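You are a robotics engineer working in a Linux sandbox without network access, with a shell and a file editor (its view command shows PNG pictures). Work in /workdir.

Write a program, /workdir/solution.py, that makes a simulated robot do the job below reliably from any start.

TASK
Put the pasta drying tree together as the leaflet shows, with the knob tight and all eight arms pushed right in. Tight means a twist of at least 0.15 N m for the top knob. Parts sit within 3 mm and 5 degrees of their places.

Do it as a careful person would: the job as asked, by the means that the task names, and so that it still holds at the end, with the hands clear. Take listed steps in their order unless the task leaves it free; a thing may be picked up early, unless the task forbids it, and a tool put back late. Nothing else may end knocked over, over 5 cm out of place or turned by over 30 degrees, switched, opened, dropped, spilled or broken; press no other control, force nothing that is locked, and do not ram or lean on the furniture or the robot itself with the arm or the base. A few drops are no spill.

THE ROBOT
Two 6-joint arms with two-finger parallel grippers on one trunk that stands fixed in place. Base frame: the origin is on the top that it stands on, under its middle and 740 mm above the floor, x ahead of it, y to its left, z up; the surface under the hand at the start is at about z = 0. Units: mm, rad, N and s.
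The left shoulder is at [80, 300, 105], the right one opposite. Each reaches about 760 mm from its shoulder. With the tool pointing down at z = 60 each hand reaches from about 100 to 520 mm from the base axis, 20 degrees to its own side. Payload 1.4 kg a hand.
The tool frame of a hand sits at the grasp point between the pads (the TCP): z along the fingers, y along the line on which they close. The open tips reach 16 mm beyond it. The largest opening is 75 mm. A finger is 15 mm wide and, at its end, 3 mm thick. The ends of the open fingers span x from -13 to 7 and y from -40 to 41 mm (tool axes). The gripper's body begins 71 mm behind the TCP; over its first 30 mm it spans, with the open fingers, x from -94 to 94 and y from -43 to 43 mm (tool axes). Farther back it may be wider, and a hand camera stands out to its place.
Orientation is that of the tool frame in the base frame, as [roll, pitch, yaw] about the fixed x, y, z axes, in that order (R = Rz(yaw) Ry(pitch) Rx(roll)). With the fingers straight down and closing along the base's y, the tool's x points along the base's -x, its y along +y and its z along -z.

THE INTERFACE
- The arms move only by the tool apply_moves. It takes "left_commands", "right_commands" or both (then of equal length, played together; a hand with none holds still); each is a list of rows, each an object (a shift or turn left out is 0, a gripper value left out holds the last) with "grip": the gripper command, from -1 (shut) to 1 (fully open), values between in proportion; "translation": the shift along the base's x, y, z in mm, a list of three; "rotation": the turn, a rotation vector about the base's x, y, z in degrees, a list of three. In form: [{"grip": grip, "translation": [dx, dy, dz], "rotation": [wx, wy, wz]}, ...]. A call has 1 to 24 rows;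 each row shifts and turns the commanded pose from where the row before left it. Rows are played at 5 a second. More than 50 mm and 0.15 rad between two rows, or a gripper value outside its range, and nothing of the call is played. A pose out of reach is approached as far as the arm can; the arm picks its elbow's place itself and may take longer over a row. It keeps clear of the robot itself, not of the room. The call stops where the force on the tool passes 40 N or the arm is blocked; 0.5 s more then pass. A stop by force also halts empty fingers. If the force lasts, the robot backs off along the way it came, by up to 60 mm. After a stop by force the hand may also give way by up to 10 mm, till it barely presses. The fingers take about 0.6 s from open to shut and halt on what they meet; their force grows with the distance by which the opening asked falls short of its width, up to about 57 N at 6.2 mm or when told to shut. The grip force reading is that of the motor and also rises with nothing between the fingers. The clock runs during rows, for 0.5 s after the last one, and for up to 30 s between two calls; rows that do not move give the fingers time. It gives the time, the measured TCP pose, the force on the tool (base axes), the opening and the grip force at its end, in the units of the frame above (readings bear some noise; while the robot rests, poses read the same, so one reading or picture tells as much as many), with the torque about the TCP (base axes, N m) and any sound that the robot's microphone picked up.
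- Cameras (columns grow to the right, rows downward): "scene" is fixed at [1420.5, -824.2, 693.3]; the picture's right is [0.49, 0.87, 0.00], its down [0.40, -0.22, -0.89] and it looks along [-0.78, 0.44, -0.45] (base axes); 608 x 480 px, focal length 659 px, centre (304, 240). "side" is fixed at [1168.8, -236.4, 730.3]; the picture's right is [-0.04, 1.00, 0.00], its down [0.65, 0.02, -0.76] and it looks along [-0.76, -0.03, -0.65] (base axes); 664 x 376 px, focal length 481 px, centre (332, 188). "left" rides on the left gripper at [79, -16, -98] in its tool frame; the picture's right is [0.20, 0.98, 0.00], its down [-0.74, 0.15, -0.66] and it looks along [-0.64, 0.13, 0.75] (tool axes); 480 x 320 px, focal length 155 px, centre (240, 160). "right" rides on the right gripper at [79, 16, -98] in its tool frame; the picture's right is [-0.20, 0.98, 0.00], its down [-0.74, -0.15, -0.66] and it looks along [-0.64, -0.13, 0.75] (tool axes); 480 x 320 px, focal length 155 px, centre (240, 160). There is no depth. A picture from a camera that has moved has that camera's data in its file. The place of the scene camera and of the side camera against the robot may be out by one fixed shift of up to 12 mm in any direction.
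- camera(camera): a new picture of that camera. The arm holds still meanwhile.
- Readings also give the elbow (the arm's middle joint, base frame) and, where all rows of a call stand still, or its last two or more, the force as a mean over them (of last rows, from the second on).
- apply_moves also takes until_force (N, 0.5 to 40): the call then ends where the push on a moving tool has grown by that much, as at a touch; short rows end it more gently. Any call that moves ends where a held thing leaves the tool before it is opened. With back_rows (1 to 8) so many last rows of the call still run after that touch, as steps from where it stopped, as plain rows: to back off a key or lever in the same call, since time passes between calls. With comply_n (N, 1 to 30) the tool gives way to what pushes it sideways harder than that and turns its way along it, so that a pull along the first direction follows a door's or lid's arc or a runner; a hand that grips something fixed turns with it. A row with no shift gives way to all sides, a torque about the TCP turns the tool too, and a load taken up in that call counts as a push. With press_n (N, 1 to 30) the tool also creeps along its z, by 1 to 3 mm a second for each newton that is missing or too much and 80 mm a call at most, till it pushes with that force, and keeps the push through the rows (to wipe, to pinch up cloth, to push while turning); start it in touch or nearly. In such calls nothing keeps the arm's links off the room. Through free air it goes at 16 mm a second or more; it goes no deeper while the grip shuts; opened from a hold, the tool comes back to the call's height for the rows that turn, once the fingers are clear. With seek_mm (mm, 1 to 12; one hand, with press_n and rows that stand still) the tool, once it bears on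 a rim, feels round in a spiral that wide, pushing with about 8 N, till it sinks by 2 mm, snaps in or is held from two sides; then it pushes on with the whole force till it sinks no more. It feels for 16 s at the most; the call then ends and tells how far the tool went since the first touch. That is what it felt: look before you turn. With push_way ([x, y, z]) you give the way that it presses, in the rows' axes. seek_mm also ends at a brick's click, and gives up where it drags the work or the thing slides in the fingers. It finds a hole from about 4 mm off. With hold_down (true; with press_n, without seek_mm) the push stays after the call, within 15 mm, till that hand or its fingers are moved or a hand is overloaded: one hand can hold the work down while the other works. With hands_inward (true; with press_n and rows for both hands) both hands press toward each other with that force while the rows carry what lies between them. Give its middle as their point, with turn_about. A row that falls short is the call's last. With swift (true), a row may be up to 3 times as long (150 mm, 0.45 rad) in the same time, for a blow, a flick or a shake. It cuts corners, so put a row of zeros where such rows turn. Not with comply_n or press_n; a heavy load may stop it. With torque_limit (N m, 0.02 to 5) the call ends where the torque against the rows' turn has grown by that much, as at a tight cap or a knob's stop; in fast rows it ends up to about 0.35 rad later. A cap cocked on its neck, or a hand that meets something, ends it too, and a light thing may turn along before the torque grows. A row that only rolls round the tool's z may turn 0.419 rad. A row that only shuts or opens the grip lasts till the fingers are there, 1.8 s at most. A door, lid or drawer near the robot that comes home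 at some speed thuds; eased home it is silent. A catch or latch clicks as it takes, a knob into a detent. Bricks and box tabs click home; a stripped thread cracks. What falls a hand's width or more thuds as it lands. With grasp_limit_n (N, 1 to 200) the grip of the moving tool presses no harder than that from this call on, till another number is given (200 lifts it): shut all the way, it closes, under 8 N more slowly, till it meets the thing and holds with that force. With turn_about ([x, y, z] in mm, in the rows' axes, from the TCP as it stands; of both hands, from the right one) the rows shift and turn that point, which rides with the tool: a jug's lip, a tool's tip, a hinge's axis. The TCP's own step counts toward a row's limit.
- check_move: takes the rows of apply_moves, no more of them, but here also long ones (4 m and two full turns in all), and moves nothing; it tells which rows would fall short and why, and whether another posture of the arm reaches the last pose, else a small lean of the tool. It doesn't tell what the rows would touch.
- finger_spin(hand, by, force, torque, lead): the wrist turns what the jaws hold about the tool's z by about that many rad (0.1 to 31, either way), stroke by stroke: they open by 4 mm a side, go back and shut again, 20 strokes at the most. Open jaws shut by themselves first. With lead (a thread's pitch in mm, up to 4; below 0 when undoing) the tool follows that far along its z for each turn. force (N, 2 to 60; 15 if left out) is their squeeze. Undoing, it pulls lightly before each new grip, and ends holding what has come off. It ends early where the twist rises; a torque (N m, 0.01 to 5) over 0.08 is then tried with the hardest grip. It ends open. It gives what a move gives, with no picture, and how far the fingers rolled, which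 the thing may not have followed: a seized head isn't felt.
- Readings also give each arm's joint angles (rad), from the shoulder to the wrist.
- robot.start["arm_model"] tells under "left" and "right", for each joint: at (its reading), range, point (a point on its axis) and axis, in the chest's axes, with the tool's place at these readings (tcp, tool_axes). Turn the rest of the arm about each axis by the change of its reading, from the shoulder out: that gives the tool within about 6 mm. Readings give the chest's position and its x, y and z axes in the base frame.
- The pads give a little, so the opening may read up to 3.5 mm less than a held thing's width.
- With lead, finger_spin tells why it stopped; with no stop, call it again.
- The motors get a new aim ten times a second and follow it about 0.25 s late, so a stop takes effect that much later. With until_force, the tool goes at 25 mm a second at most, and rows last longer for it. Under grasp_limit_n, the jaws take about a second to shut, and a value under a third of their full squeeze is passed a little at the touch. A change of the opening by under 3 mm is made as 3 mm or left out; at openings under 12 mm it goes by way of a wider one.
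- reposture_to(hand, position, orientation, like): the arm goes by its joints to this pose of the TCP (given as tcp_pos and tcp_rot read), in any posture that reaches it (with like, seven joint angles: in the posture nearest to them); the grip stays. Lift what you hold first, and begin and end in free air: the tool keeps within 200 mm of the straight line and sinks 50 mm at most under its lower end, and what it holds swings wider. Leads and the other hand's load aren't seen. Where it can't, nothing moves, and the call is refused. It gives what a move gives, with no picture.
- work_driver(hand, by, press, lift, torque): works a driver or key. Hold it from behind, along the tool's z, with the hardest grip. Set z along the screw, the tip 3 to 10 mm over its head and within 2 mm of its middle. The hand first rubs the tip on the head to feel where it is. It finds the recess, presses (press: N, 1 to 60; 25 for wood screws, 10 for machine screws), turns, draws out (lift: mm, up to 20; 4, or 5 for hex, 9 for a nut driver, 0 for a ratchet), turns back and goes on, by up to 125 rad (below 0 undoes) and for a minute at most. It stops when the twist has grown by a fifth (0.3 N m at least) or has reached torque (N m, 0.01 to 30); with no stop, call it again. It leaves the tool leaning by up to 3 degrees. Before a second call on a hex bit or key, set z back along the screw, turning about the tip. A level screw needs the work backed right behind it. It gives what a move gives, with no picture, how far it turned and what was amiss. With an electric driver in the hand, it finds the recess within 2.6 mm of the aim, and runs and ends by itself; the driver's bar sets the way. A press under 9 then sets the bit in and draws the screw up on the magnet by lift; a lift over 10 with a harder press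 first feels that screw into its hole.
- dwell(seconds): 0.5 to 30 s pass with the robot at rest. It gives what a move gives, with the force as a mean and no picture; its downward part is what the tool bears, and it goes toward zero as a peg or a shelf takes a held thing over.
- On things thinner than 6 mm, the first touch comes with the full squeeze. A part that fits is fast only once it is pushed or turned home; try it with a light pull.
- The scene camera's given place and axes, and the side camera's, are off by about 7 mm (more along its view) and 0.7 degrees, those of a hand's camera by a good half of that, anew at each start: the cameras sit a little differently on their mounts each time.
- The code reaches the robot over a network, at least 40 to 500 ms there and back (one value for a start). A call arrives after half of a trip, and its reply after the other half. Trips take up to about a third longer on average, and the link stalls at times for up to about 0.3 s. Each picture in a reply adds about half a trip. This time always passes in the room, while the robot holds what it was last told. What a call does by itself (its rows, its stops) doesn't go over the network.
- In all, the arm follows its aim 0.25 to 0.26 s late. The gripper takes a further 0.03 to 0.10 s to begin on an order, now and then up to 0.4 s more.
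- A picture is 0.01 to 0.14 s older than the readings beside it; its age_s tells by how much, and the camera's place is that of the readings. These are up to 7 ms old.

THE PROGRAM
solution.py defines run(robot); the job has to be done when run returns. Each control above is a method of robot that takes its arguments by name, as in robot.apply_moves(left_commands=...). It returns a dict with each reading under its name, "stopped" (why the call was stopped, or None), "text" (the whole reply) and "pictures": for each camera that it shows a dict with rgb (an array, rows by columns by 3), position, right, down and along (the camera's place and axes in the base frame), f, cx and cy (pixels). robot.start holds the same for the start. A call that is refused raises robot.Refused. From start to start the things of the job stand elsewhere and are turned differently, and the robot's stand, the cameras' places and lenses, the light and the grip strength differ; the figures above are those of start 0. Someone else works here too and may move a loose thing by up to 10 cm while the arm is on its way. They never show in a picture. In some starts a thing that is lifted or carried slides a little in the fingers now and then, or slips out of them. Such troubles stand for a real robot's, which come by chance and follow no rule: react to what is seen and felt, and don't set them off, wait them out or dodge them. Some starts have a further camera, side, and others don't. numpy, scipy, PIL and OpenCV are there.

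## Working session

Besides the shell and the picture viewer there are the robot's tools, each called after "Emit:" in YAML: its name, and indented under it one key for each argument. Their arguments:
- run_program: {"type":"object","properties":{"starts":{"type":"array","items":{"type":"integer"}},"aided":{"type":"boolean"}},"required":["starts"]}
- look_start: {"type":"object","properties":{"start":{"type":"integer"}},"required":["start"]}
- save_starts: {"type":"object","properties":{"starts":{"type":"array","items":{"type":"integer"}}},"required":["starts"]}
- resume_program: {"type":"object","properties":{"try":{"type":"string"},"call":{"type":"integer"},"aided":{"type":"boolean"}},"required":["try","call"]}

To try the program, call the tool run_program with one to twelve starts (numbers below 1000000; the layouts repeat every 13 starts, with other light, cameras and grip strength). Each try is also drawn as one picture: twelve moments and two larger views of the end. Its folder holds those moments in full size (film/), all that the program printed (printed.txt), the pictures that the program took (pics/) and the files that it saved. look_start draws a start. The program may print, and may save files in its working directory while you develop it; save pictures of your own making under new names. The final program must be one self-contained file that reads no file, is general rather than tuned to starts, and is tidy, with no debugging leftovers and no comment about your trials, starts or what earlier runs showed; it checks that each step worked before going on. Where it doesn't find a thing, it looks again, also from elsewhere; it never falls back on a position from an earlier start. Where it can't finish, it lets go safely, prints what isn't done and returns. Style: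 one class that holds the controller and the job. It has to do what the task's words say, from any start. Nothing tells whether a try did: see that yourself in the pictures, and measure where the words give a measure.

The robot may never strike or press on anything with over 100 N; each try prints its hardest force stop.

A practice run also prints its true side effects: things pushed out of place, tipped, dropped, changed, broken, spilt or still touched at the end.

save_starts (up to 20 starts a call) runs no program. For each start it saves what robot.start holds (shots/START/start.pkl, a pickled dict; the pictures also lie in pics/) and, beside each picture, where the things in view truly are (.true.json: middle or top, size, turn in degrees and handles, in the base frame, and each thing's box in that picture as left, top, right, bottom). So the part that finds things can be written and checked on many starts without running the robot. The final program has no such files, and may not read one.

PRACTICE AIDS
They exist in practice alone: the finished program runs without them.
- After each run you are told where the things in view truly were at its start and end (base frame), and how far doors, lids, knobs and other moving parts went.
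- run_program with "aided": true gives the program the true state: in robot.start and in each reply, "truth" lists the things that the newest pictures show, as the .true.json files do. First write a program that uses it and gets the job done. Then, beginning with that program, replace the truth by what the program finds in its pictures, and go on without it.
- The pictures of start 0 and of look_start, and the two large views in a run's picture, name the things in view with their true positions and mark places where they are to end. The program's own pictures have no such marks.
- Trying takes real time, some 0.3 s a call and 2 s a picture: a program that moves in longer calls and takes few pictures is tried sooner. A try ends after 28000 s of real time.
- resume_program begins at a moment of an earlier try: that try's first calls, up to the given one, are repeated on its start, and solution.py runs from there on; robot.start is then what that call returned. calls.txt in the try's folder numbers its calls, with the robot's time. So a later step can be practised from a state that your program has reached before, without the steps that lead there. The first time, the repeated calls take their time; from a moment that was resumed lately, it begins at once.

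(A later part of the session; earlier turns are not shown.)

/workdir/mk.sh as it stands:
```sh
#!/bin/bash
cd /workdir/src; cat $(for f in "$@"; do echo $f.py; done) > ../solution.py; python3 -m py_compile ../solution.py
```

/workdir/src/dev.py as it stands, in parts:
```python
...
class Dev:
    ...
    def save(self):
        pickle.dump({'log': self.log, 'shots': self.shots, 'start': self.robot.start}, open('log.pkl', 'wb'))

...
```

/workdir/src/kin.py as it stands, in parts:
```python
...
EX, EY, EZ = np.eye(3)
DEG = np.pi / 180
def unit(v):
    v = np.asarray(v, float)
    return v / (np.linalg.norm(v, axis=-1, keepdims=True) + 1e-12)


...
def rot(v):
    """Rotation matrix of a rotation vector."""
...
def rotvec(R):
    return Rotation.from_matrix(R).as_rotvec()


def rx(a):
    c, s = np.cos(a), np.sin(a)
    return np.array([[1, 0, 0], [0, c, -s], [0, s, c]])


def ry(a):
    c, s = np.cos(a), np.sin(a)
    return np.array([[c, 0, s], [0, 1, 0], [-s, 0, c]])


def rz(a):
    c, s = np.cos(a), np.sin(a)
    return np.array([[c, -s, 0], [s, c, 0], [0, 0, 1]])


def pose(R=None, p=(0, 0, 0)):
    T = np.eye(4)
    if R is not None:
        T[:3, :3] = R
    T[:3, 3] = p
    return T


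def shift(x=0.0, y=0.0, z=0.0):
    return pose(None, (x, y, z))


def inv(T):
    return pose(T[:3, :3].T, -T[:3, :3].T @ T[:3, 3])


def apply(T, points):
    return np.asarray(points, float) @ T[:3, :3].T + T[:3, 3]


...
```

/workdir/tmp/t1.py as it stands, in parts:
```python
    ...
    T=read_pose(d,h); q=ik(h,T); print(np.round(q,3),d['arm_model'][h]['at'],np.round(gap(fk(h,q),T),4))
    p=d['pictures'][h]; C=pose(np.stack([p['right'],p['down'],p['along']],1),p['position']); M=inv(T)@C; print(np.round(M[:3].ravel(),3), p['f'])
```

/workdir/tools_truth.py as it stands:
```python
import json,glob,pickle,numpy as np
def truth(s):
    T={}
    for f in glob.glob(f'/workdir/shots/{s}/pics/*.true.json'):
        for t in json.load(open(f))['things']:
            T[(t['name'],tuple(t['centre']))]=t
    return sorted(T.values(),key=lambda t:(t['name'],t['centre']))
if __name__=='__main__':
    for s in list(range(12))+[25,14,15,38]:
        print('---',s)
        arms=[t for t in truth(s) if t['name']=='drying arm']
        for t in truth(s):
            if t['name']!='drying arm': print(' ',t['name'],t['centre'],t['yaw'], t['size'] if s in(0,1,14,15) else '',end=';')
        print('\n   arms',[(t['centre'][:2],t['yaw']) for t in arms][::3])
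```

```bash
cd /workdir; head -42 runs/004_start4/printed.txt | cut -c1-170; cat > tools_mont.py <<'E'
import pickle,sys,numpy as np,cv2
from PIL import Image
def mont(ims,cols,path,labels=None):
    h=max(i.shape[0] for i in ims); w=max(i.shape[1] for i in ims)
    rows=(len(ims)+cols-1)//cols
    M=np.zeros((rows*h,cols*w,3),np.uint8)
    for k,i in enumerate(ims):
        i=np.ascontiguousarray(i).copy()
        if labels is not None: cv2.putText(i,str(labels[k]),(3,14),0,0.5,(255,0,0),1)
        M[k//cols*h:k//cols*h+i.shape[0],k%cols*w:k%cols*w+i.shape[1]]=i
    Image.fromarray(M).save(path)
if __name__=='__main__':
    L=pickle.load(open(sys.argv[1]+'/log.pkl','rb'))
    idx=eval(sys.argv[2]); cols=int(sys.argv[3]) if len(sys.argv)>3 else 4
    mont([L['shots'][i]['rgb'] for i in idx],cols,'/workdir/tmp/m.png',[f"{i} {L['shots'][i]['tag']}" for i in idx])
E
python3 -c "
import pickle
L=pickle.load(open('runs/004_start4/log.pkl','rb'))
print([(i,s['tag'][:9]) for i,s in enumerate(L['shots'])])"
python3 tools_mont.py runs/004_start4 "[0,3,4,7,10,11,14,17,18,21,24,25]"
```

```text
lower cross foot 0 0 [-4.9 -4.  -1.4] [-0.66  0.87 -0.32  1.74 -0.62  0.44] [3.1 3.4 0.3]
lower cross foot 0 60 [-0.4  0.3  0.7] [ 0.21  1.33 -1.36  1.23 -0.32 -2.49] [3.2 1.4 1.4]
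lower cross foot 0 -60 [-0.1 -0.4 -1.4] [-0.7   0.98 -0.67  0.4  -0.56  2.01] [ 2.9  2.3 -0.3]
lower cross foot 20 0 [-0.8 -0.8  1.3] [ 0.24  0.96 -1.16  1.51 -0.21 -2.42] [2.  0.6 1.1]
  | apply_moves ["right hand out of reach, approached as far as the arm can: row 2 (row 2: the arm would meet the robot's body; short by 4.0 mm and 0.052 rad)"]
lower cross foot 35 0 [1.7 1.8 1.1] [ 0.2   5.77 -4.19  3.1  -0.09 -0.31] [2.1 1.1 1.2]
lower cross foot 10 100 [ 0.5  0.7 -4.2] [-1.96  1.08  0.74 -1.68 -2.93 -4.17] [-3.6  0.3 -3.3]
lower cross foot 10 -100 [2.3 1.1 0.1] [ 1.81  2.27 -1.24  0.09  2.83  4.37] [3.5 1.7 1.3]
pale hub 0 0 [ 1.3  1.4 -1.5] [ 0.9   2.8  -2.    1.89  0.61  0.03] [-2.6  0.3 -1.3]
pale hub 0 60 [ 5.9 -3.   0. ] [-0.51  3.92 -2.63  0.81 -1.6  -2.8 ] [ 2.9 -1.7  1.4]
pale hub 0 -60 [ 3.9  3.  -0.8] [ 1.64  3.88 -2.33  1.03  1.53  4.32] [ 2.  -1.6 -0.1]
  | apply_moves ["right hand out of reach, approached as far as the arm can: row 6 (row 6: the arm would meet the robot's body; short by 3.0 mm and 0.122 rad)"]
pale hub 20 0 [7.7 4.9 1.3] [  8.07  13.32  -7.59   5.53   1.56 -15.23] [2.9 0.  0.6]
  | apply_moves ["right hand out of reach, approached as far as the arm can: row 1 (row 1: the arm would meet the robot's body; short by 13.0 mm and 0.14 rad)"]
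pale hub 35 0 [26.7 -2.2 -3.9] [  7.97  37.65 -16.36   4.78   1.44 -14.93] [3.  0.4 1.2]
  | apply_moves ["right hand out of reach, approached as far as the arm can: row 1 (row 1: the arm would meet the robot's body; short by 3.0 mm and 0.087 rad)"]
pale hub 10 100 [ 8.   5.7 -4.2] [ 26.46  13.42  -7.67  -5.19   4.21 -94.64] [0.6 0.7 0.5]
  | apply_moves ["right hand out of reach, approached as far as the arm can: row 1 (row 1: the arm would meet the robot's body; short by 7.0 mm and 0.14 rad)"]
pale hub 10 -100 [ 9.6  8.2 -4.8] [-10.21  13.61  -7.62  -5.27  -2.45  64.49] [-1.8  0.3  0.1]
pasta tree post 0 0 [15.8 21.4 -6.8] [-5.54 -9.13 12.1  -2.72 -1.46 65.54] [-1.   3.5 -0.9]
pasta tree post 0 60 [18.5  2.  -3.6] [  2.37 -13.34  12.34  -1.05  -0.34  70.48] [ 1.1 -3.4  1.7]
pasta tree post 0 -60 [11.9 11.1 -6.1] [-8.34  2.55 -0.88 -0.89 -0.95 63.43] [-1.5  3.7 -2. ]
pasta tree post 20 0 [12.3 11.7 -5.7] [-9.91 -7.19  7.31  0.65 -3.96 58.45] [ 0.7 -2.6  1.2]
pasta tree post 35 0 [11.7 10.7 -5.2] [-15.87  -8.19   6.4    3.46  -8.98  58.16] [ 0.7 -0.2  2. ]
  | apply_moves ['right hand out of reach, approached as far as the arm can: row 8 (row 8: joint 6 at its end (1 is at the shoulder); short by 2.0 mm and 0.122 rad)']
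pasta tree post 10 100 [ 20.3  30.7 -10.4] [  9.   -27.56  18.02  -3.92   1.38  30.08] [ 0.7  1.3 -2.8]
  | apply_moves ["right hand out of reach, approached as far as the arm can: row 9 (row 9: the arm would meet the robot's body; short by 3.0 mm and 0.122 rad)"]
pasta tree post 10 -100 [ 28.   67.7 -16.7] [-26.14 -11.4   11.09  -2.42 -17.6  128.66] [-0.1  3.4 -2. ]
  | apply_moves ["right hand out of reach, approached as far as the arm can: row 4 (row 4: the arm would meet the robot's body; short by 4.0 mm and 0.122 rad)"]
pasta tree post 0 0 [ -1.1  64.4 -42.1] [ -2.37 -19.22  43.2  -24.57  -7.07  75.74] [-9.8 -0.3  8.9]
  | apply_moves ['right hand out of reach, approached as far as the arm can: row 6 (row 6: joint 6 at its end (1 is at the shoulder); short by 2.0 mm and 0.052 rad)']
pasta tree post 0 60 [ 33.7  40.8 -36.3] [  5.88 -17.46  35.82 -29.63  -2.75  64.25] [-4.6 -6.2 11.4]
pasta tree post 0 -60 [ 10.8  71.7 -41.8] [ 1.18 10.21 -3.54  4.85 -5.24 63.35] [-8.1  3.6  2.1]
pasta tree post 20 0 [ 38.3  50.9 -32.6] [-5.000e-02 -3.050e+00  1.583e+01 -1.538e+01 -9.380e+00  5.773e+01] [-2.1 -3.6 14. ]
pasta tree post 35 0 [ 44.9  44.1 -29.5] [-1.000e-02  4.300e-01  1.409e+01 -1.894e+01 -8.810e+00  5.942e+01] [-4.9 -1.6 12. ]
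  | apply_moves ['right hand out of reach, approached as far as the arm can: row 8 (row 8: joint 6 at its end (1 is at the shoulder); short by 3.0 mm and 0.14 rad)']
pasta tree post 10 100 [ 30.4  50.1 -31.1] [ 11.09 -17.28  38.49 -46.6    2.77  23.21] [-8.9 -3.8 12.9]
pasta tree post 10 -100 [  5.9  94.6 -46.5] [ 16.43  18.27 -11.3   17.04   5.08  32.34] [-6.6  2.8  5. ]
skip drying arm 0 0
skip drying arm 0 60
skip drying arm 0 -60
  | apply_moves ['right hand out of reach, approached as far as the arm can: row 16 (row 16: joint 4 at its end (1 is at the shoulder); short by 36.0 mm and 0.087 rad)']
[(0, 'lower cro'), (1, 'lower cro'), (2, 'lower cro'), (3, 'lower cro'), (4, 'lower cro'), (5, 'lower cro'), (6, 'lower cro'), (7, 'pale hub'), (8, 'pale hub'), (9, 'pale hub'), (10, 'pale hub'), (11, 'pale hub'), (12, 'pale hub'), (13, 'pale hub'), (14, 'pasta tre'), (15, 'pasta tre'), (16, 'pasta tre'), (17, 'pasta tre'), (18, 'pasta tre'), (19, 'pasta tre'), (20, 'pasta tre'), (21, 'pasta tre'), (22, 'pasta tre'), (23, 'pasta tre'), (24, 'pasta tre'), (25, 'pasta tre'), (26, 'pasta tre'), (27, 'pasta tre'), (28, 'drying ar'), (29, 'drying ar'), (30, 'drying ar'), (31, 'drying ar'), (32, 'dark hub'), (33, 'dark hub'), (34, 'dark hub'), (35, 'dark hub'), (36, ''), (37, ''), (38, 'top knob'), (39, 'top knob'), (40, 'top knob'), (41, 'top knob'), (42, 'top knob'), (43, 'top knob'), (44, 'top knob'), (45, 'spacer co'), (46, 'spacer co'), (47, 'spacer co'), (48, 'spacer co'), (49, 'spacer co'), (50, 'spacer co'), (51, 'spacer co'), (52, 'upper cro'), (53, 'upper cro'), (54, 'upper cro'), (55, 'upper cro'), (56, 'upper cro'), (57, 'upper cro'), (58, 'upper cro'), (59, ''), (60, '')]
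```

View /workdir/tmp/m.png

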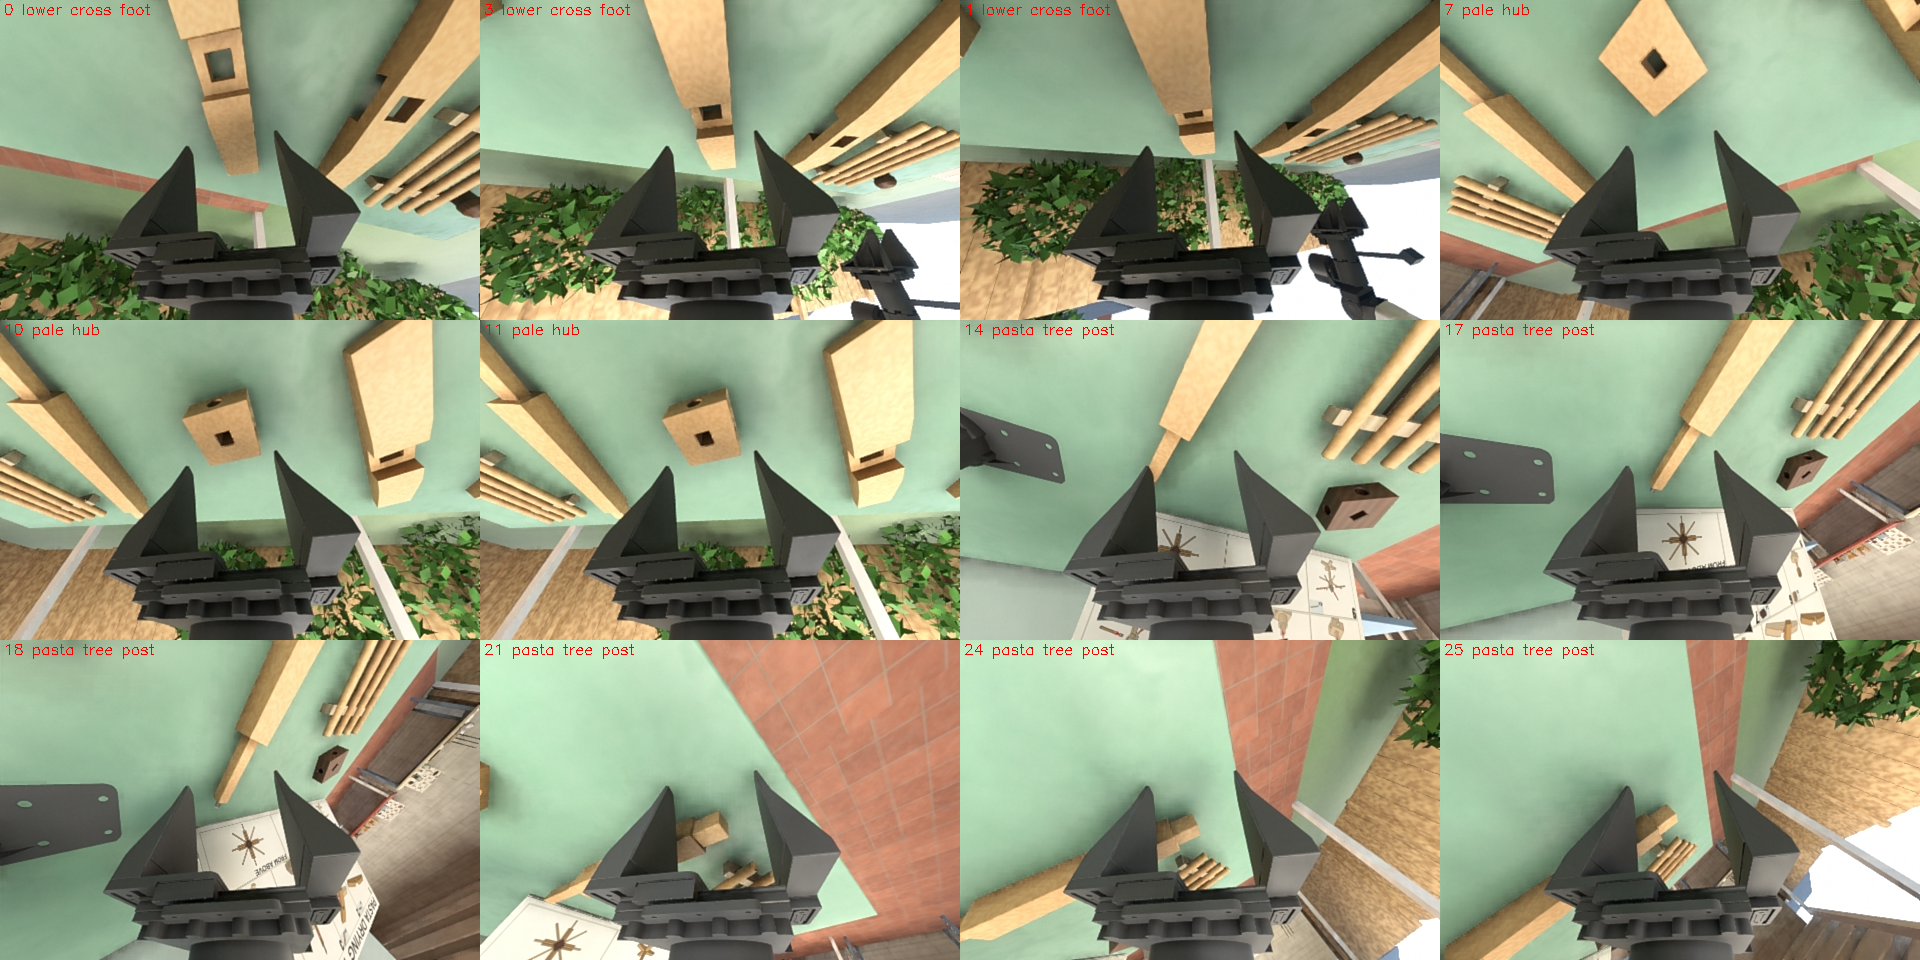

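```bash
cd /workdir; python3 tools_mont.py runs/004_start4 "[28,29,32,33,38,41,42,43,45,47,52,55]"
```

```text
(no output)
```

View /workdir/tmp/m.png

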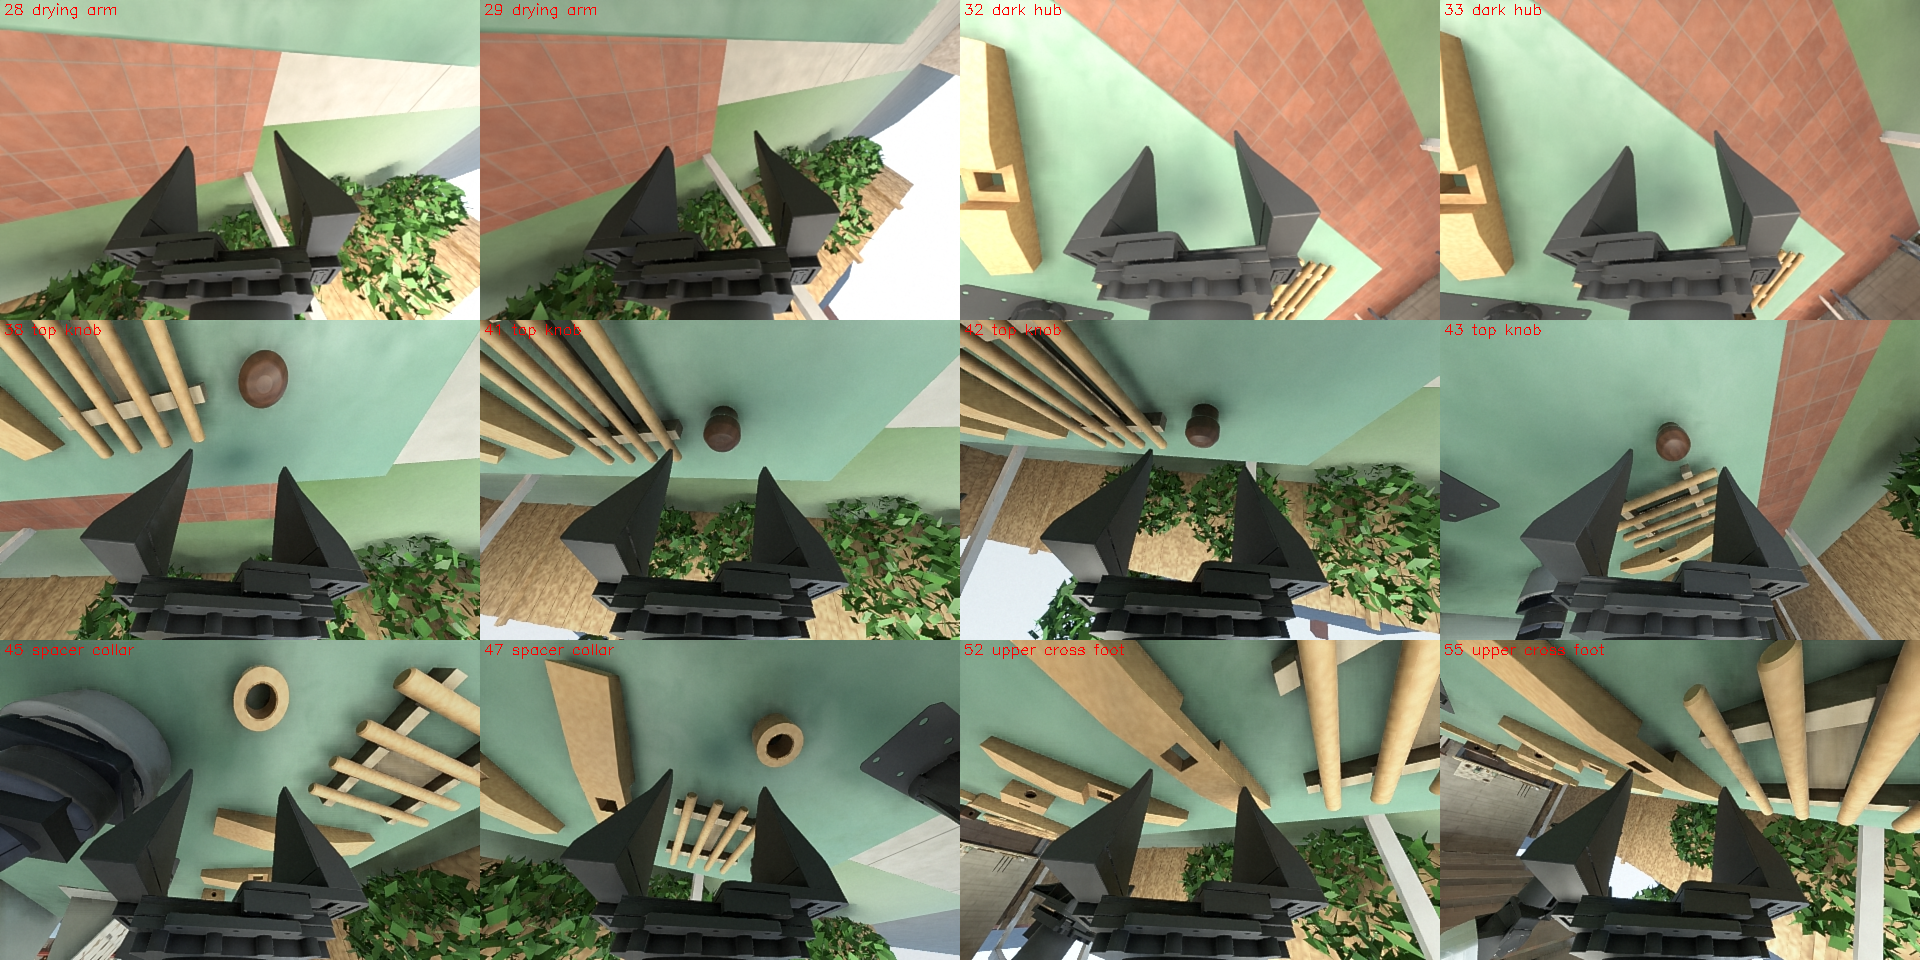

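```bash
cd /workdir; cat > tools_crop.py <<'E'
import pickle,sys,numpy as np,cv2
from tools_mont import mont
L=pickle.load(open(sys.argv[1]+'/log.pkl','rb'))
items=eval(sys.argv[2]); cols=int(sys.argv[3]) if len(sys.argv)>3 else 4
ims=[]
for i,u,v,r in items:
    a=L['shots'][i]['rgb']; k=440/(2*r)
    M=np.array([[k,0,-(u-r)*k],[0,k,-(v-r)*k]],float)
    ims.append(cv2.warpAffine(a,M,(440,440),flags=cv2.INTER_CUBIC))
mont(ims,cols,'/workdir/tmp/m.png',[i[0] for i in items])
E
python3 tools_crop.py runs/004_start4 "[(0,222,65,45),(7,213,62,62),(10,222,108,48),(45,261,60,42),(42,243,105,30),(21,222,195,35),(17,225,140,45),(14,398,185,45)]"
```

```text
(no output)
```

View /workdir/tmp/m.png

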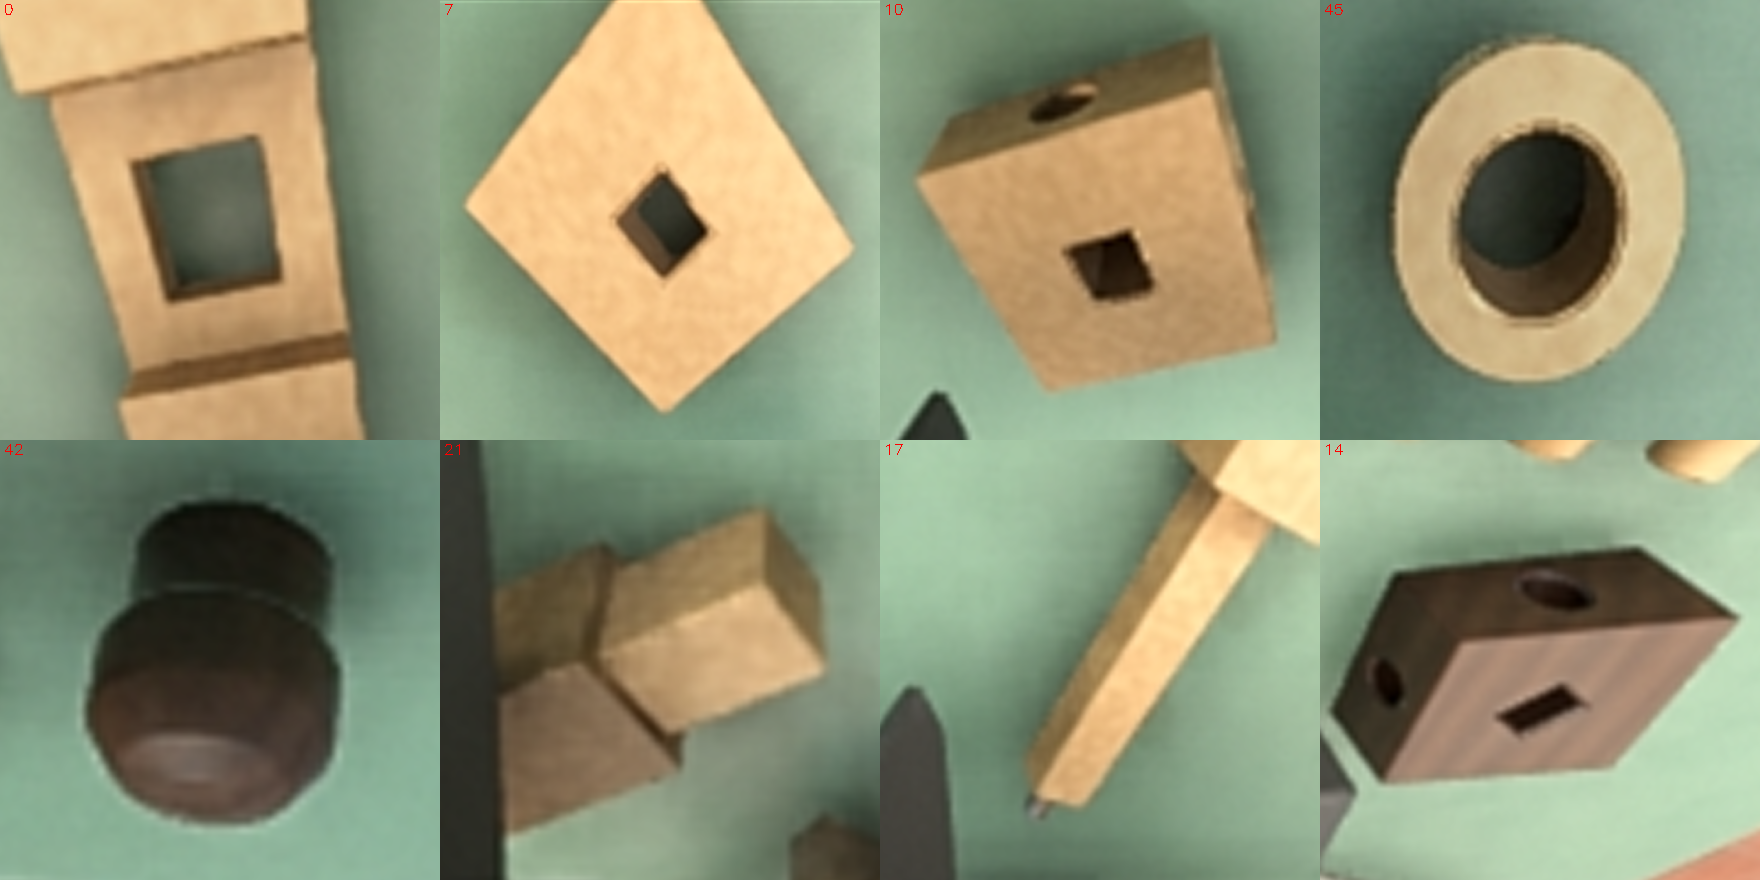

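```bash
cd /workdir
cat > src/shapes.py <<'E'
import cv2


class Shape:
    """A part's model in its own frame: convex solids that hide things, and edges to match."""

    STEP = 2.0

    def __init__(self):
        self.solids, self.cones, self.rows = [], [], []

    def solid(self, lo, hi, cuts=()):
        """A box, cut by further planes (normal, offset)."""
        planes = [(*n, d) for n, d in zip(np.vstack([np.eye(3), -np.eye(3)]), [*hi, *(-np.array(lo, float))])]
        planes += [(*unit(n), d / np.linalg.norm(n)) for n, d in cuts]
        self.solids.append(np.array(planes))

    def edge(self, a, b, n1, n2):
        a, b = np.array(a, float), np.array(b, float)
        length = np.linalg.norm(b - a)
        n = max(1, int(length / self.STEP + 0.37))
        for s in (np.arange(n) + 0.5) / n:
            self.rows.append([a + s * (b - a), (b - a) / n, unit(n1), unit(n2)])

    def outline(self, corners, normal, hole=False):
        """The edges of a flat face whose corners run anticlockwise about its normal."""
        for a, b in zip(corners, np.roll(corners, -1, 0)):
            self.edge(a, b, normal, np.cross(b - a, normal) * (-1 if hole else 1))

    def bar(self, half, z0, z1, ends=(True, True)):
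        """A square bar along z."""
        self.solid((-half, -half, z0), (half, half, z1))
        for k in range(4):
            R = rz(k * np.pi / 2)
            self.edge(R @ (half, half, z0), R @ (half, half, z1), R @ EX, R @ EY)
        if ends[0]:
            self.outline(square(half, z0)[::-1], -EZ)
        if ends[1]:
            self.outline(square(half, z1), EZ)

    def circle(self, T, radius, n1, n2):
        """A rim about T's z axis; the normals are given as (outward, along z)."""
        n = int(2 * np.pi * radius / self.STEP) // 4 * 4 + 4
        for a in np.arange(n) * 2 * np.pi / n:
            R = T[:3, :3] @ rz(a)
            self.rows.append([T[:3, 3] + radius * R[:, 0], R[:, 1] * 2 * np.pi * radius / n,
                              R @ unit([n1[0], 0, n1[1]]), R @ unit([n2[0], 0, n2[1]])])

    def turned(self, profile, solid=True):
        """A turned body, given by (radius, z) from bottom to top."""
        normals = [(0, -1)] + [(b[1] - a[1], a[0] - b[0]) for a, b in zip(profile, profile[1:])] + [(0, 1)]
        for (r, z), n1, n2 in zip(profile, normals, normals[1:]):
            self.circle(shift(z=z), r, n1, n2)
        for (r0, z0), (r1, z1) in zip(profile, profile[1:]):
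            if z1 > z0:
                self.cones.append((r0, z0, r1, z1))
                slope, r = (r0 - r1) / (z1 - z0), max(r0, r1)
                if solid:
                    self.solid((-r, -r, z0), (r, r, z1), [((np.cos(a), np.sin(a), slope), 0.97 * r0 + slope * z0)
                                                          for a in np.arange(10) * np.pi / 5])

    def finish(self):
        self.edges = np.array(self.rows).reshape(-1, 4, 3)
        size = max(len(s) for s in self.solids)
        self.planes = np.array([np.vstack([s] + [s[:1]] * (size - len(s))) for s in self.solids])
        points = self.edges[:, 0]
        self.middle = (points.min(0) + points.max(0)) / 2
        self.radius = np.linalg.norm(points - self.middle, axis=1).max() + 2
        return self

    def contours(self, eye):
        """Edge points that face the eye: place, step along the edge, and the outward way (zero at a crease)."""
        P, D, N1, N2 = self.edges.transpose(1, 0, 2)
        view = unit(eye - P)
        f1, f2 = np.sum(N1 * view, 1), np.sum(N2 * view, 1)
        front, back = np.maximum(f1, f2), np.minimum(f1, f2)
        sharp = np.sum(N1 * N2, 1) < 0.6
        keep = (front > 0) & ((back < 0) | (sharp & (back > 0.12)))
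        found = [(P[keep], D[keep], ((N1 + N2) * (back < 0)[:, None])[keep])]
        for r0, z0, r1, z1 in self.cones:
            c = (r0 + (r1 - r0) / (z1 - z0) * (eye[2] - z0)) / max(np.hypot(eye[0], eye[1]), 1e-6)
            if abs(c) < 1:
                n = max(1, int((z1 - z0) / self.STEP + 0.37))
                s = ((np.arange(n) + 0.5) / n)[:, None]
                for a in np.arctan2(eye[1], eye[0]) + np.arccos(c) * np.array([1, -1]):
                    out = np.array([np.cos(a), np.sin(a), 0])
                    start, run = r0 * out + z0 * EZ, (r1 - r0) * out + (z1 - z0) * EZ
                    found.append((start + s * run, np.tile(run / n, (n, 1)), np.tile(out, (n, 1))))
        return [np.vstack(part) for part in zip(*found)]

    def hides(self, eye, points, grow=-0.3):
        """Which of the points lie behind or inside this shape, seen from the eye."""
        hidden = np.zeros(len(points), bool)
        rays = points - eye
        t = np.clip(rays @ (self.middle - eye) / np.sum(rays * rays, 1), 0, 1)
        near = np.linalg.norm(eye + t[:, None] * rays - self.middle, axis=1) < self.radius + max(grow, 0)
        if near.any():
            normals = self.planes[..., :3]
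            rate = np.einsum('skc,nc->nsk', normals, rays[near])
            t = (self.planes[..., 3] + grow - normals @ eye) / np.where(np.abs(rate) < 1e-9, 1e-9, rate)
            enter = np.where(rate < 0, t, 0).max(2).clip(0)
            leave = np.where(rate >= 0, t, 1).min(2).clip(None, 1)
            hidden[near] = (enter < leave).any(1)
        return hidden


def square(half, z):
    return np.array([(half, half, z), (-half, half, z), (-half, -half, z), (half, -half, z)], float)


DIM = dict(notch=20.5, notch_z=15.0, flat=45.0, toe=18.0, mortise=11.5, tenon=11.0, tenon_len=28.0, body_top=210.0,
           spindle=6.5, spindle_top=290.0, stud=3.0, bore=7.0, socket=7.5, socket_z=13.0, collar=17.5, collar_in=10.0,
           neck=12.0, neck_top=10.0, head=17.0, head_lo=16.0, head_hi=29.0, crown=10.0, dowel=6.0)


def foot_shape(upper, d=DIM):
    s = Shape()
    notch, mid, flat, toe, hole = d['notch'], d['notch_z'], d['flat'], d['toe'], d['mortise']
    z0, z1 = (mid, 30) if upper else (0, mid)
    half = [(notch, mid), (notch, 0), (120, 0), (120, toe), (flat, 30)] if upper else \
        [(120, 0), (120, toe), (flat, 30), (notch, 30), (notch, mid)]
    side = np.array(half + [(-x, z) for x, z in half[::-1]], float)
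    runs = np.roll(side, -1, 0) - side
    normals = np.stack([runs[:, 1], 0 * runs[:, 0], -runs[:, 0]], 1)
    for i, (x, z) in enumerate(side):
        s.edge((x, -20, z), (x, 20, z), normals[i - 1], normals[i])
        for y in (-20, 20):
            s.edge((x, y, z), (x + runs[i, 0], y, z + runs[i, 1]), normals[i], (0, y, 0))
    s.outline(square(hole, z1), EZ, hole=True)
    slope = (30 - toe) / (120 - flat)
    for k in (1, -1):
        s.solid((-120, -20, 0), (120, 20, 30), [((-k, 0, 0), -notch), ((k * slope, 0, 1), 30 + slope * flat)])
        s.solid((-flat, -20, z0), (flat, 20, z1), [((-k, 0, 0), -hole)])
        s.solid((-flat, -20, z0), (flat, 20, z1), [((0, -k, 0), -hole)])
    return s.finish()


def post_shape(d=DIM):
    s = Shape()
    s.bar(d['tenon'], 0, d['tenon_len'], (True, False))
    s.bar(14, d['tenon_len'], d['body_top'])
    s.bar(d['spindle'], d['body_top'], d['spindle_top'], (False, True))
    s.turned([(d['stud'], d['spindle_top']), (d['stud'], 300)])
    return s.finish()


def hub_shape(turn, d=DIM):
    """A hub in the frame of its faces; its square hole is turned against them."""
    s = Shape()
    s.bar(29, 0, 26)
    s.solids.clear()
    for k in range(4):
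        R = rz(k * np.pi / 2)
        s.solid((-29, -29, 0), (29, 29, 26), [(-rz(turn) @ R @ EX, -d['bore'])])
        s.circle(pose(R @ ry(np.pi / 2), R @ (29, 0, d['socket_z'])), d['socket'], (0, 1), (-1, 0))
    s.outline(square(d['bore'], 26) @ rz(turn).T, EZ, hole=True)
    s.outline(square(d['bore'], 0)[::-1] @ rz(turn).T, -EZ, hole=True)
    return s.finish()


def collar_shape(d=DIM):
    s = Shape()
    s.turned([(d['collar'], 0), (d['collar'], 30)])
    s.circle(shift(z=30), d['collar_in'], (0, 1), (-1, 0))
    s.circle(shift(z=0), d['collar_in'], (0, -1), (-1, 0))
    return s.finish()


def knob_shape(d=DIM):
    s = Shape()
    s.turned([(d['neck'], 0), (d['neck'], d['neck_top']), (d['head'], d['head_lo']), (d['head'], d['head_hi']), (d['crown'], 35)])
    return s.finish()


def dowel_shape(d=DIM):
    s = Shape()
    s.turned([(d['dowel'], -85), (d['dowel'], 85)])
    return s.finish()


class Picture:
    """A camera picture with its pinhole model; the pose has x right, y down and z along the view."""

    def __init__(self, shot):
        self.rgb = np.ascontiguousarray(shot['rgb'])
        self.image = cv2.GaussianBlur(self.rgb.astype(np.float32), (0, 0), 0.6)
        self.f = shot['f']
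        self.centre = np.array([shot['cx'] - 0.5, shot['cy'] - 0.5])
        self.size = np.array(self.rgb.shape[1::-1])
        u, _, vt = np.linalg.svd(np.stack([shot['right'], shot['down'], shot['along']], 1))
        self.pose = pose(u @ vt, shot['position'])

    def project(self, points):
        return self.centre + self.f * points[..., :2] / np.maximum(points[..., 2:], 1e-3)

    def rays(self, pixels):
        flat = (np.asarray(pixels, float) - self.centre) / self.f
        return np.concatenate([flat, np.ones_like(flat[..., :1])], -1)

    def inside(self, pixels, border=2):
        return np.all((pixels >= border) & (pixels <= self.size - 1 - border), -1)

    def sample(self, pixels, image=None):
        pixels = pixels.astype(np.float32)
        return cv2.remap(self.image if image is None else image, pixels[..., 0], pixels[..., 1],
                         cv2.INTER_LINEAR, borderMode=cv2.BORDER_REPLICATE)
E
cat > tools_fit.py <<'E'
import sys,pickle,numpy as np,cv2
for f in ('kin','shapes'): exec(open(f'/workdir/src/{f}.py').read())
from tools_mont import mont
def shapes(d=DIM): return {'lower cross foot':foot_shape(False,d),'upper cross foot':foot_shape(True,d),'pasta tree post':post_shape(d),'pale hub':hub_shape(0,d),'dark hub':hub_shape(np.pi/4,d),'spacer collar':collar_shape(d),'top knob':knob_shape(d),'drying arm':dowel_shape(d)}
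def true_pose(t,flip=False):
    c=np.array(t['centre']);R=rz(t['yaw']*DEG)
    if t['name']=='pasta tree post': R=R@rx(-np.pi/2); return pose(R,c-150*R[:,2])
    if t['name']=='drying arm': return pose(R@rx(np.pi/2),c)
    return pose(R,[c[0],c[1],0])
def gmask(pic):
    g=pic.image; m=((g.max(2)<125)&(np.abs(g[...,0]-g[...,1])<7+0.06*g[...,1])).astype(np.uint8)
    m[:120]=0
    n,l=cv2.connectedComponents(m); m=np.isin(l,[k for k in np.unique(l[280:300,200:280]) if k>0]).astype(np.uint8)
    return cv2.dilate(cv2.morphologyEx(m,cv2.MORPH_CLOSE,np.ones((7,7))),np.ones((9,9)))
def vis(pic,C,bodies,mask=None):
    out=[]
    for k,(s,T) in enumerate(bodies):
        eye=apply(inv(T),C[:3,3]); P,D,O=s.contours(eye); W=apply(T,P); X=apply(inv(C),W); uv=pic.project(X)
        ok=(X[:,2]>15)&pic.inside(uv,4)
        if mask is not None: ok[ok]&=mask[uv[ok,1].astype(int),uv[ok,0].astype(int)]==0
        for s2,T2 in bodies:
            if ok.any(): ok[ok]&=~s2.hides(apply(inv(T2),C[:3,3]),apply(inv(T2),W[ok]))
        t=pic.project(apply(inv(C)@T,P+D))-uv; L=np.linalg.norm(t,axis=1); n=np.stack([t[:,1],-t[:,0]],1)/(L[:,None]+1e-9)
        out.append(dict(ok=ok,P=P[ok],uv=uv[ok],n=n[ok],L=L[ok],sil=np.abs(O[ok]).sum(1)>0))
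    return out
def search(pic,uv,n,r):
    s=np.arange(-r-1,r+1.01,0.5); prof=pic.sample(uv[:,None]+s[None,:,None]*n[:,None])
    g=np.linalg.norm(prof[:,2:]-prof[:,:-2],axis=2); s=s[1:-1]
    pk=(g[:,1:-1]>=g[:,:-2])&(g[:,1:-1]>g[:,2:]); sc=np.minimum(g[:,1:-1],30)*pk*np.exp(-0.5*(s[1:-1]/r)**2)
    j=sc.argmax(1)+1; i=np.arange(len(j)); a,b,c=g[i,j-1],g[i,j],g[i,j+1]
    return s[j]+0.25*(a-c)/np.minimum(a-2*b+c,-1e-6), (sc.max(1)>6)*np.minimum(b/25,1)
def draw(pic,V,k=2):
    im=cv2.resize(pic.rgb,None,fx=k,fy=k,interpolation=cv2.INTER_CUBIC)
    for v in V:
        for p in v['uv']:
            x,y=np.round((p+0.5)*k-0.5).astype(int)
            if 0<=y<im.shape[0] and 0<=x<im.shape[1]: im[y,x]=(255,0,255); im[y,min(x+1,im.shape[1]-1)]=(255,0,255)
    return im
def twist(x): return pose(rot(x[3:]),x[:3])
def fitcam(pic,C,bodies,mask):
    V=vis(pic,C,bodies,mask); uv=np.vstack([v['uv'] for v in V]); n=np.vstack([v['n'] for v in V]); L=np.concatenate([v['L'] for v in V]).clip(0,2)
    if len(uv)<50: return None
    X=np.vstack([apply(inv(C)@T,v['P']) for v,(s,T) in zip(V,bodies)])
    gx=cv2.Sobel(pic.image,cv2.CV_32F,1,0)/4; gy=cv2.Sobel(pic.image,cv2.CV_32F,0,1)/4
    best=[]
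    sub=slice(None,None,max(1,len(uv)//300))
    for a in np.arange(-7,7.1,0.7):
        for b in np.arange(-7,7.1,0.7):
          for c in (-3,-1.5,0,1.5,3):
            R=rot(np.array([a,b,c])*DEG); p=pic.project(X[sub]@R)[None]
            g=np.linalg.norm(pic.sample(p,gx)[0]*n[sub,:1]+pic.sample(p,gy)[0]*n[sub,1:],axis=1)
            best.append(((np.minimum(g,35)*L[sub]).sum(),R))
    best.sort(key=lambda b:-b[0]); res=[]
    for _,R in best[:4]:
        C2=C@pose(R)
        for r in (8,6,4,4,3,3,2,2):
            V=vis(pic,C2,bodies,mask); uv=np.vstack([v['uv'] for v in V]); n=np.vstack([v['n'] for v in V]); L=np.concatenate([v['L'] for v in V]).clip(0,2)
            if len(uv)<30: break
            X=np.vstack([apply(inv(C2)@T,v['P']) for v,(s,T) in zip(V,bodies)])
            e,w=search(pic,uv,n,r)
            J=np.stack([np.sum((pic.project(apply(inv(twist(1e-4*v)),X))-uv)*n,1)/1e-4 for v in np.eye(6)],1)
            x=np.zeros(6)
            for it in range(5):
                ww=w*L/(1+((e-J@x)/(r/3))**2)**2; H=J.T@(J*ww[:,None])+np.diag([1/9]*3+[300]*3); x=np.linalg.solve(H,J.T@(ww*e))
            C2=C2@twist(x)
        else: res.append(((L*(w>0)*(np.abs(e)<1)).sum()/L.sum(),C2,H))
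    return max(res,key=lambda r:r[0]) if res else None
E
cat > tmp/f1.py <<'E'
exec(open('/workdir/tools_fit.py').read())
from tools_truth import truth
L=pickle.load(open('runs/004_start4/log.pkl','rb')); S=shapes()
TT=[t for t in truth(4) if t['name'] in S]
bodies=[(S[t['name']],true_pose(t)) for t in TT]
ims=[];out={}
for i in [0,1,2,3,4,5,6,7,8,9,10,14,15,16,17,18,19,20,21,38,39,40,41,42,43,44,45,46,47,48,52,53,54,55,56,57,58]:
    s=L['shots'][i]; pic=Picture(s); m=gmask(pic)
    r=fitcam(pic,pic.pose,bodies,m)
    if r is None: continue
    out[i]=r[1]; print(i,round(r[0],2),np.round(r[1][:3,3]-pic.pose[:3,3],1),np.round(rotvec(r[1][:3,:3]@pic.pose[:3,:3].T)/DEG,1))
    if i in (0,10,17,41): ims.append(draw(pic,vis(pic,r[1],bodies,m)))
pickle.dump(out,open('tmp/cams4.pkl','wb'))
mont(ims,2,'tmp/m.png')
E
time PYTHONPATH=. python3 tmp/f1.py
```

```text
Traceback (most recent call last):
  File "/workdir/tmp/f1.py", line 1, in <module>
    exec(open('/workdir/tools_fit.py').read())
    ~~~~^^^^^^^^^^^^^^^^^^^^^^^^^^^^^^^^^^^^^^
  File "<string>", line 1, in <module>
ModuleNotFoundError: No module named 'cv2'

real	0m0.096s
user	0m0.117s
sys	0m0.009s
```

View /workdir/tmp/m.png

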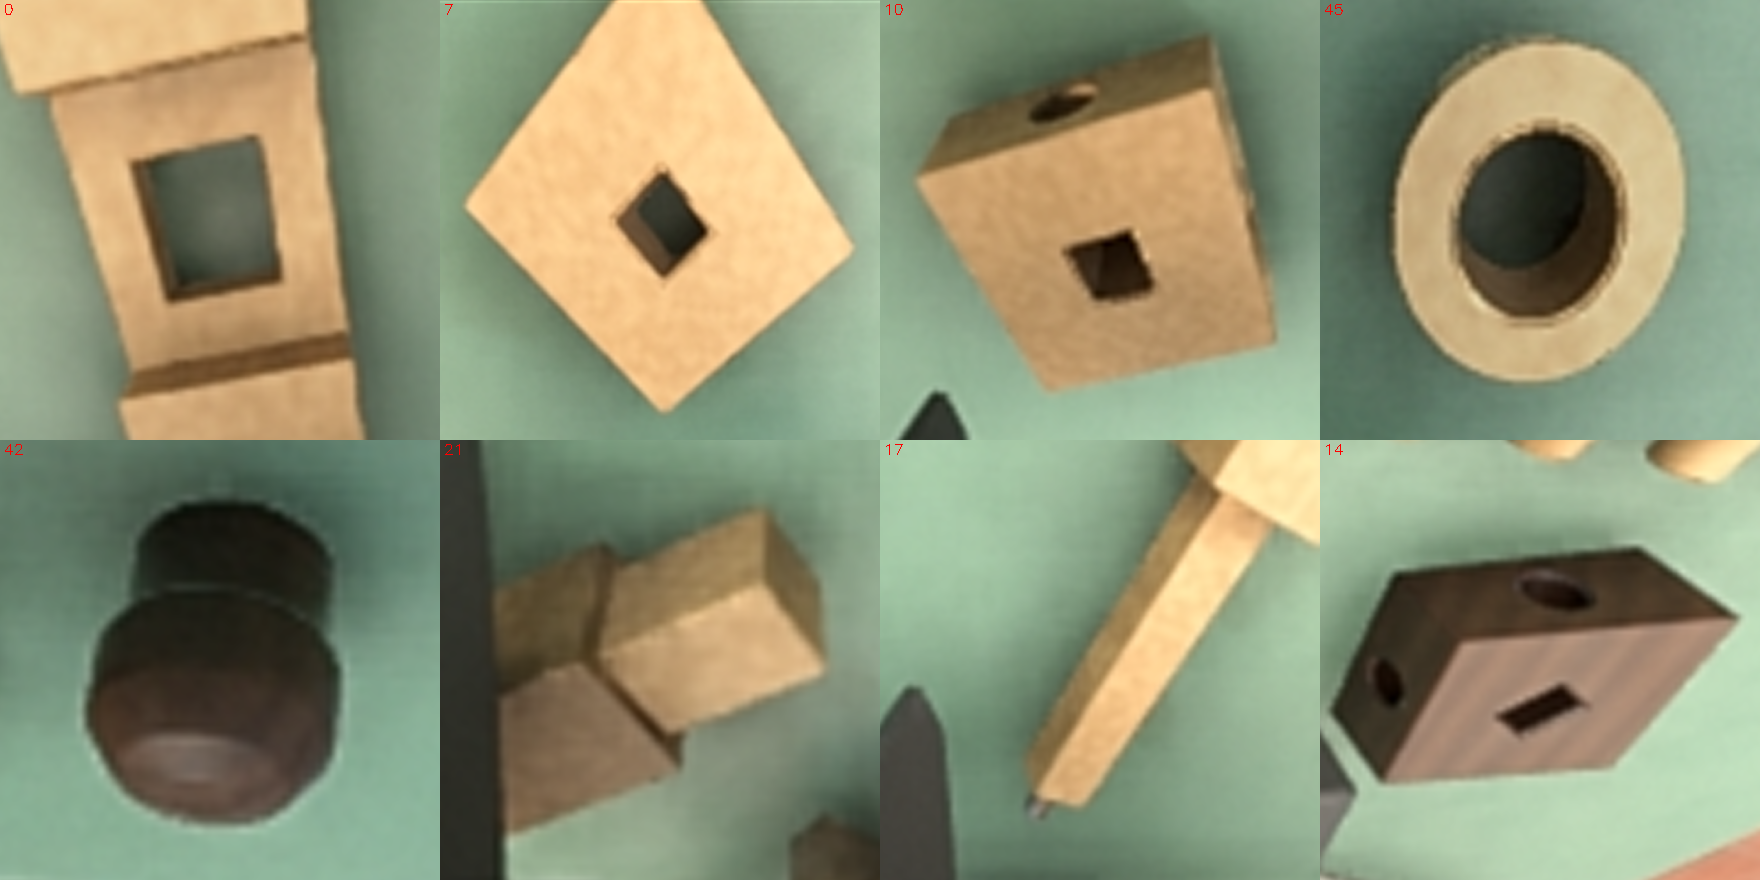

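```bash
cd /workdir; echo $PYTHONPATH; cat > py <<'E'
#!/bin/bash
PYTHONPATH=$PYTHONPATH:/workdir OMP_NUM_THREADS=1 OPENBLAS_NUM_THREADS=1 exec python3 "$@"
E
chmod +x py; time ./py tmp/f1.py
```

```text
0 0.82 [0.7 3.9 0.4] [-0.7  0.5  1.8]
1 0.81 [2.7 2.  0.6] [-0.1  0.6  2.4]
2 0.79 [-4.3 -0.4  4.2] [-1.5  0.1  1.5]
3 0.86 [-0.2  2.4  0.6] [-1.4  0.3  2.5]
4 0.84 [-2.1  2.   0.2] [-1.8 -0.1  2. ]
5 0.91 [ 3.8 -0.7  1.3] [-0.4  0.6  2.5]
6 0.91 [-3.6 -2.6  0.9] [-1.5  0.1  1.9]
7 0.91 [4.4 4.7 1. ] [0.8 0.4 1.6]
8 0.94 [4.8 1.5 1.6] [ 1.2 -0.1  2.5]
9 0.81 [-0.4  5.6 -0.7] [0.5 0.4 1.6]
10 0.86 [ 1.6  4.6 -0.3] [0.4 0.5 2.2]
14 0.82 [ 1.4 -0.7 -0.8] [ 2.1 -1.2  2.5]
15 0.92 [ 0.7  1.5 -3.3] [ 1.6 -1.3  2.2]
16 0.88 [4.  0.4 1.8] [ 2.1 -1.   2. ]
17 0.87 [1.3 0.6 1.2] [ 2.1 -0.5  2.4]
18 0.91 [1.6 0.9 2.6] [ 1.6 -0.2  1.9]
19 0.85 [ 0.   0.2 -1.7] [ 1.4 -0.3  1.9]
20 0.85 [ 1.  -2.   1.4] [ 1.5 -1.2  2.2]
21 0.83 [ 3.1 -1.5  1.6] [0.9 0.1 1.8]
38 0.85 [ 2.6 -0.4 -6.3] [ 0.1 -1.   0.4]
39 0.82 [ 1.1 -4.1 -7.1] [-0.3 -0.8  0.6]
40 0.88 [-7.5 -3.3 -6.7] [ 3.3 -4.3  0.4]
41 0.89 [ 5.8  0.9 -4.9] [-0.5 -1.   0.6]
42 0.88 [ 7.8  0.6 -3.5] [-0.7 -0.8  0.2]
43 0.86 [ 0.5 -7.7 -8.4] [-0.6 -0.3 -0.1]
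44 0.89 [-4.5 -2.8 -5.2] [ 3.  -1.7  0. ]
45 0.89 [  0.   -5.9 -10.3] [-0.7 -0.5  0.3]
46 0.89 [ -4.2  -8.4 -11.3] [-0.1 -1.   0.7]
47 0.79 [ 0.3  1.9 -7.7] [-0.8 -0.9  0. ]
48 0.9 [ 2.9 -5.5 -8. ] [-0.5 -0.9  0.7]
52 0.81 [ 2.3 -4.7 -7.1] [-0.4 -0.7 -0.2]
53 0.75 [ 1.1 -5.9 -3.9] [ 0.2 -0.6  0.4]
54 0.54 [ 0.4  1.2 -2.3] [-0.1 -0.8  0.1]
55 0.71 [ 6.4 -2.5 -2. ] [-0.2  0.2 -0.6]
56 0.83 [ 2.7 -4.3 -2. ] [-0.2 -0.6 -0.1]
57 0.75 [-2.3 -7.5 -3.2] [ 0.3 -0.6  0.3]
58 0.66 [ 2.6  2.3 -2.9] [-0.4  0.2  0.2]
real	0m17.269s
user	0m17.054s
sys	0m0.168s
```

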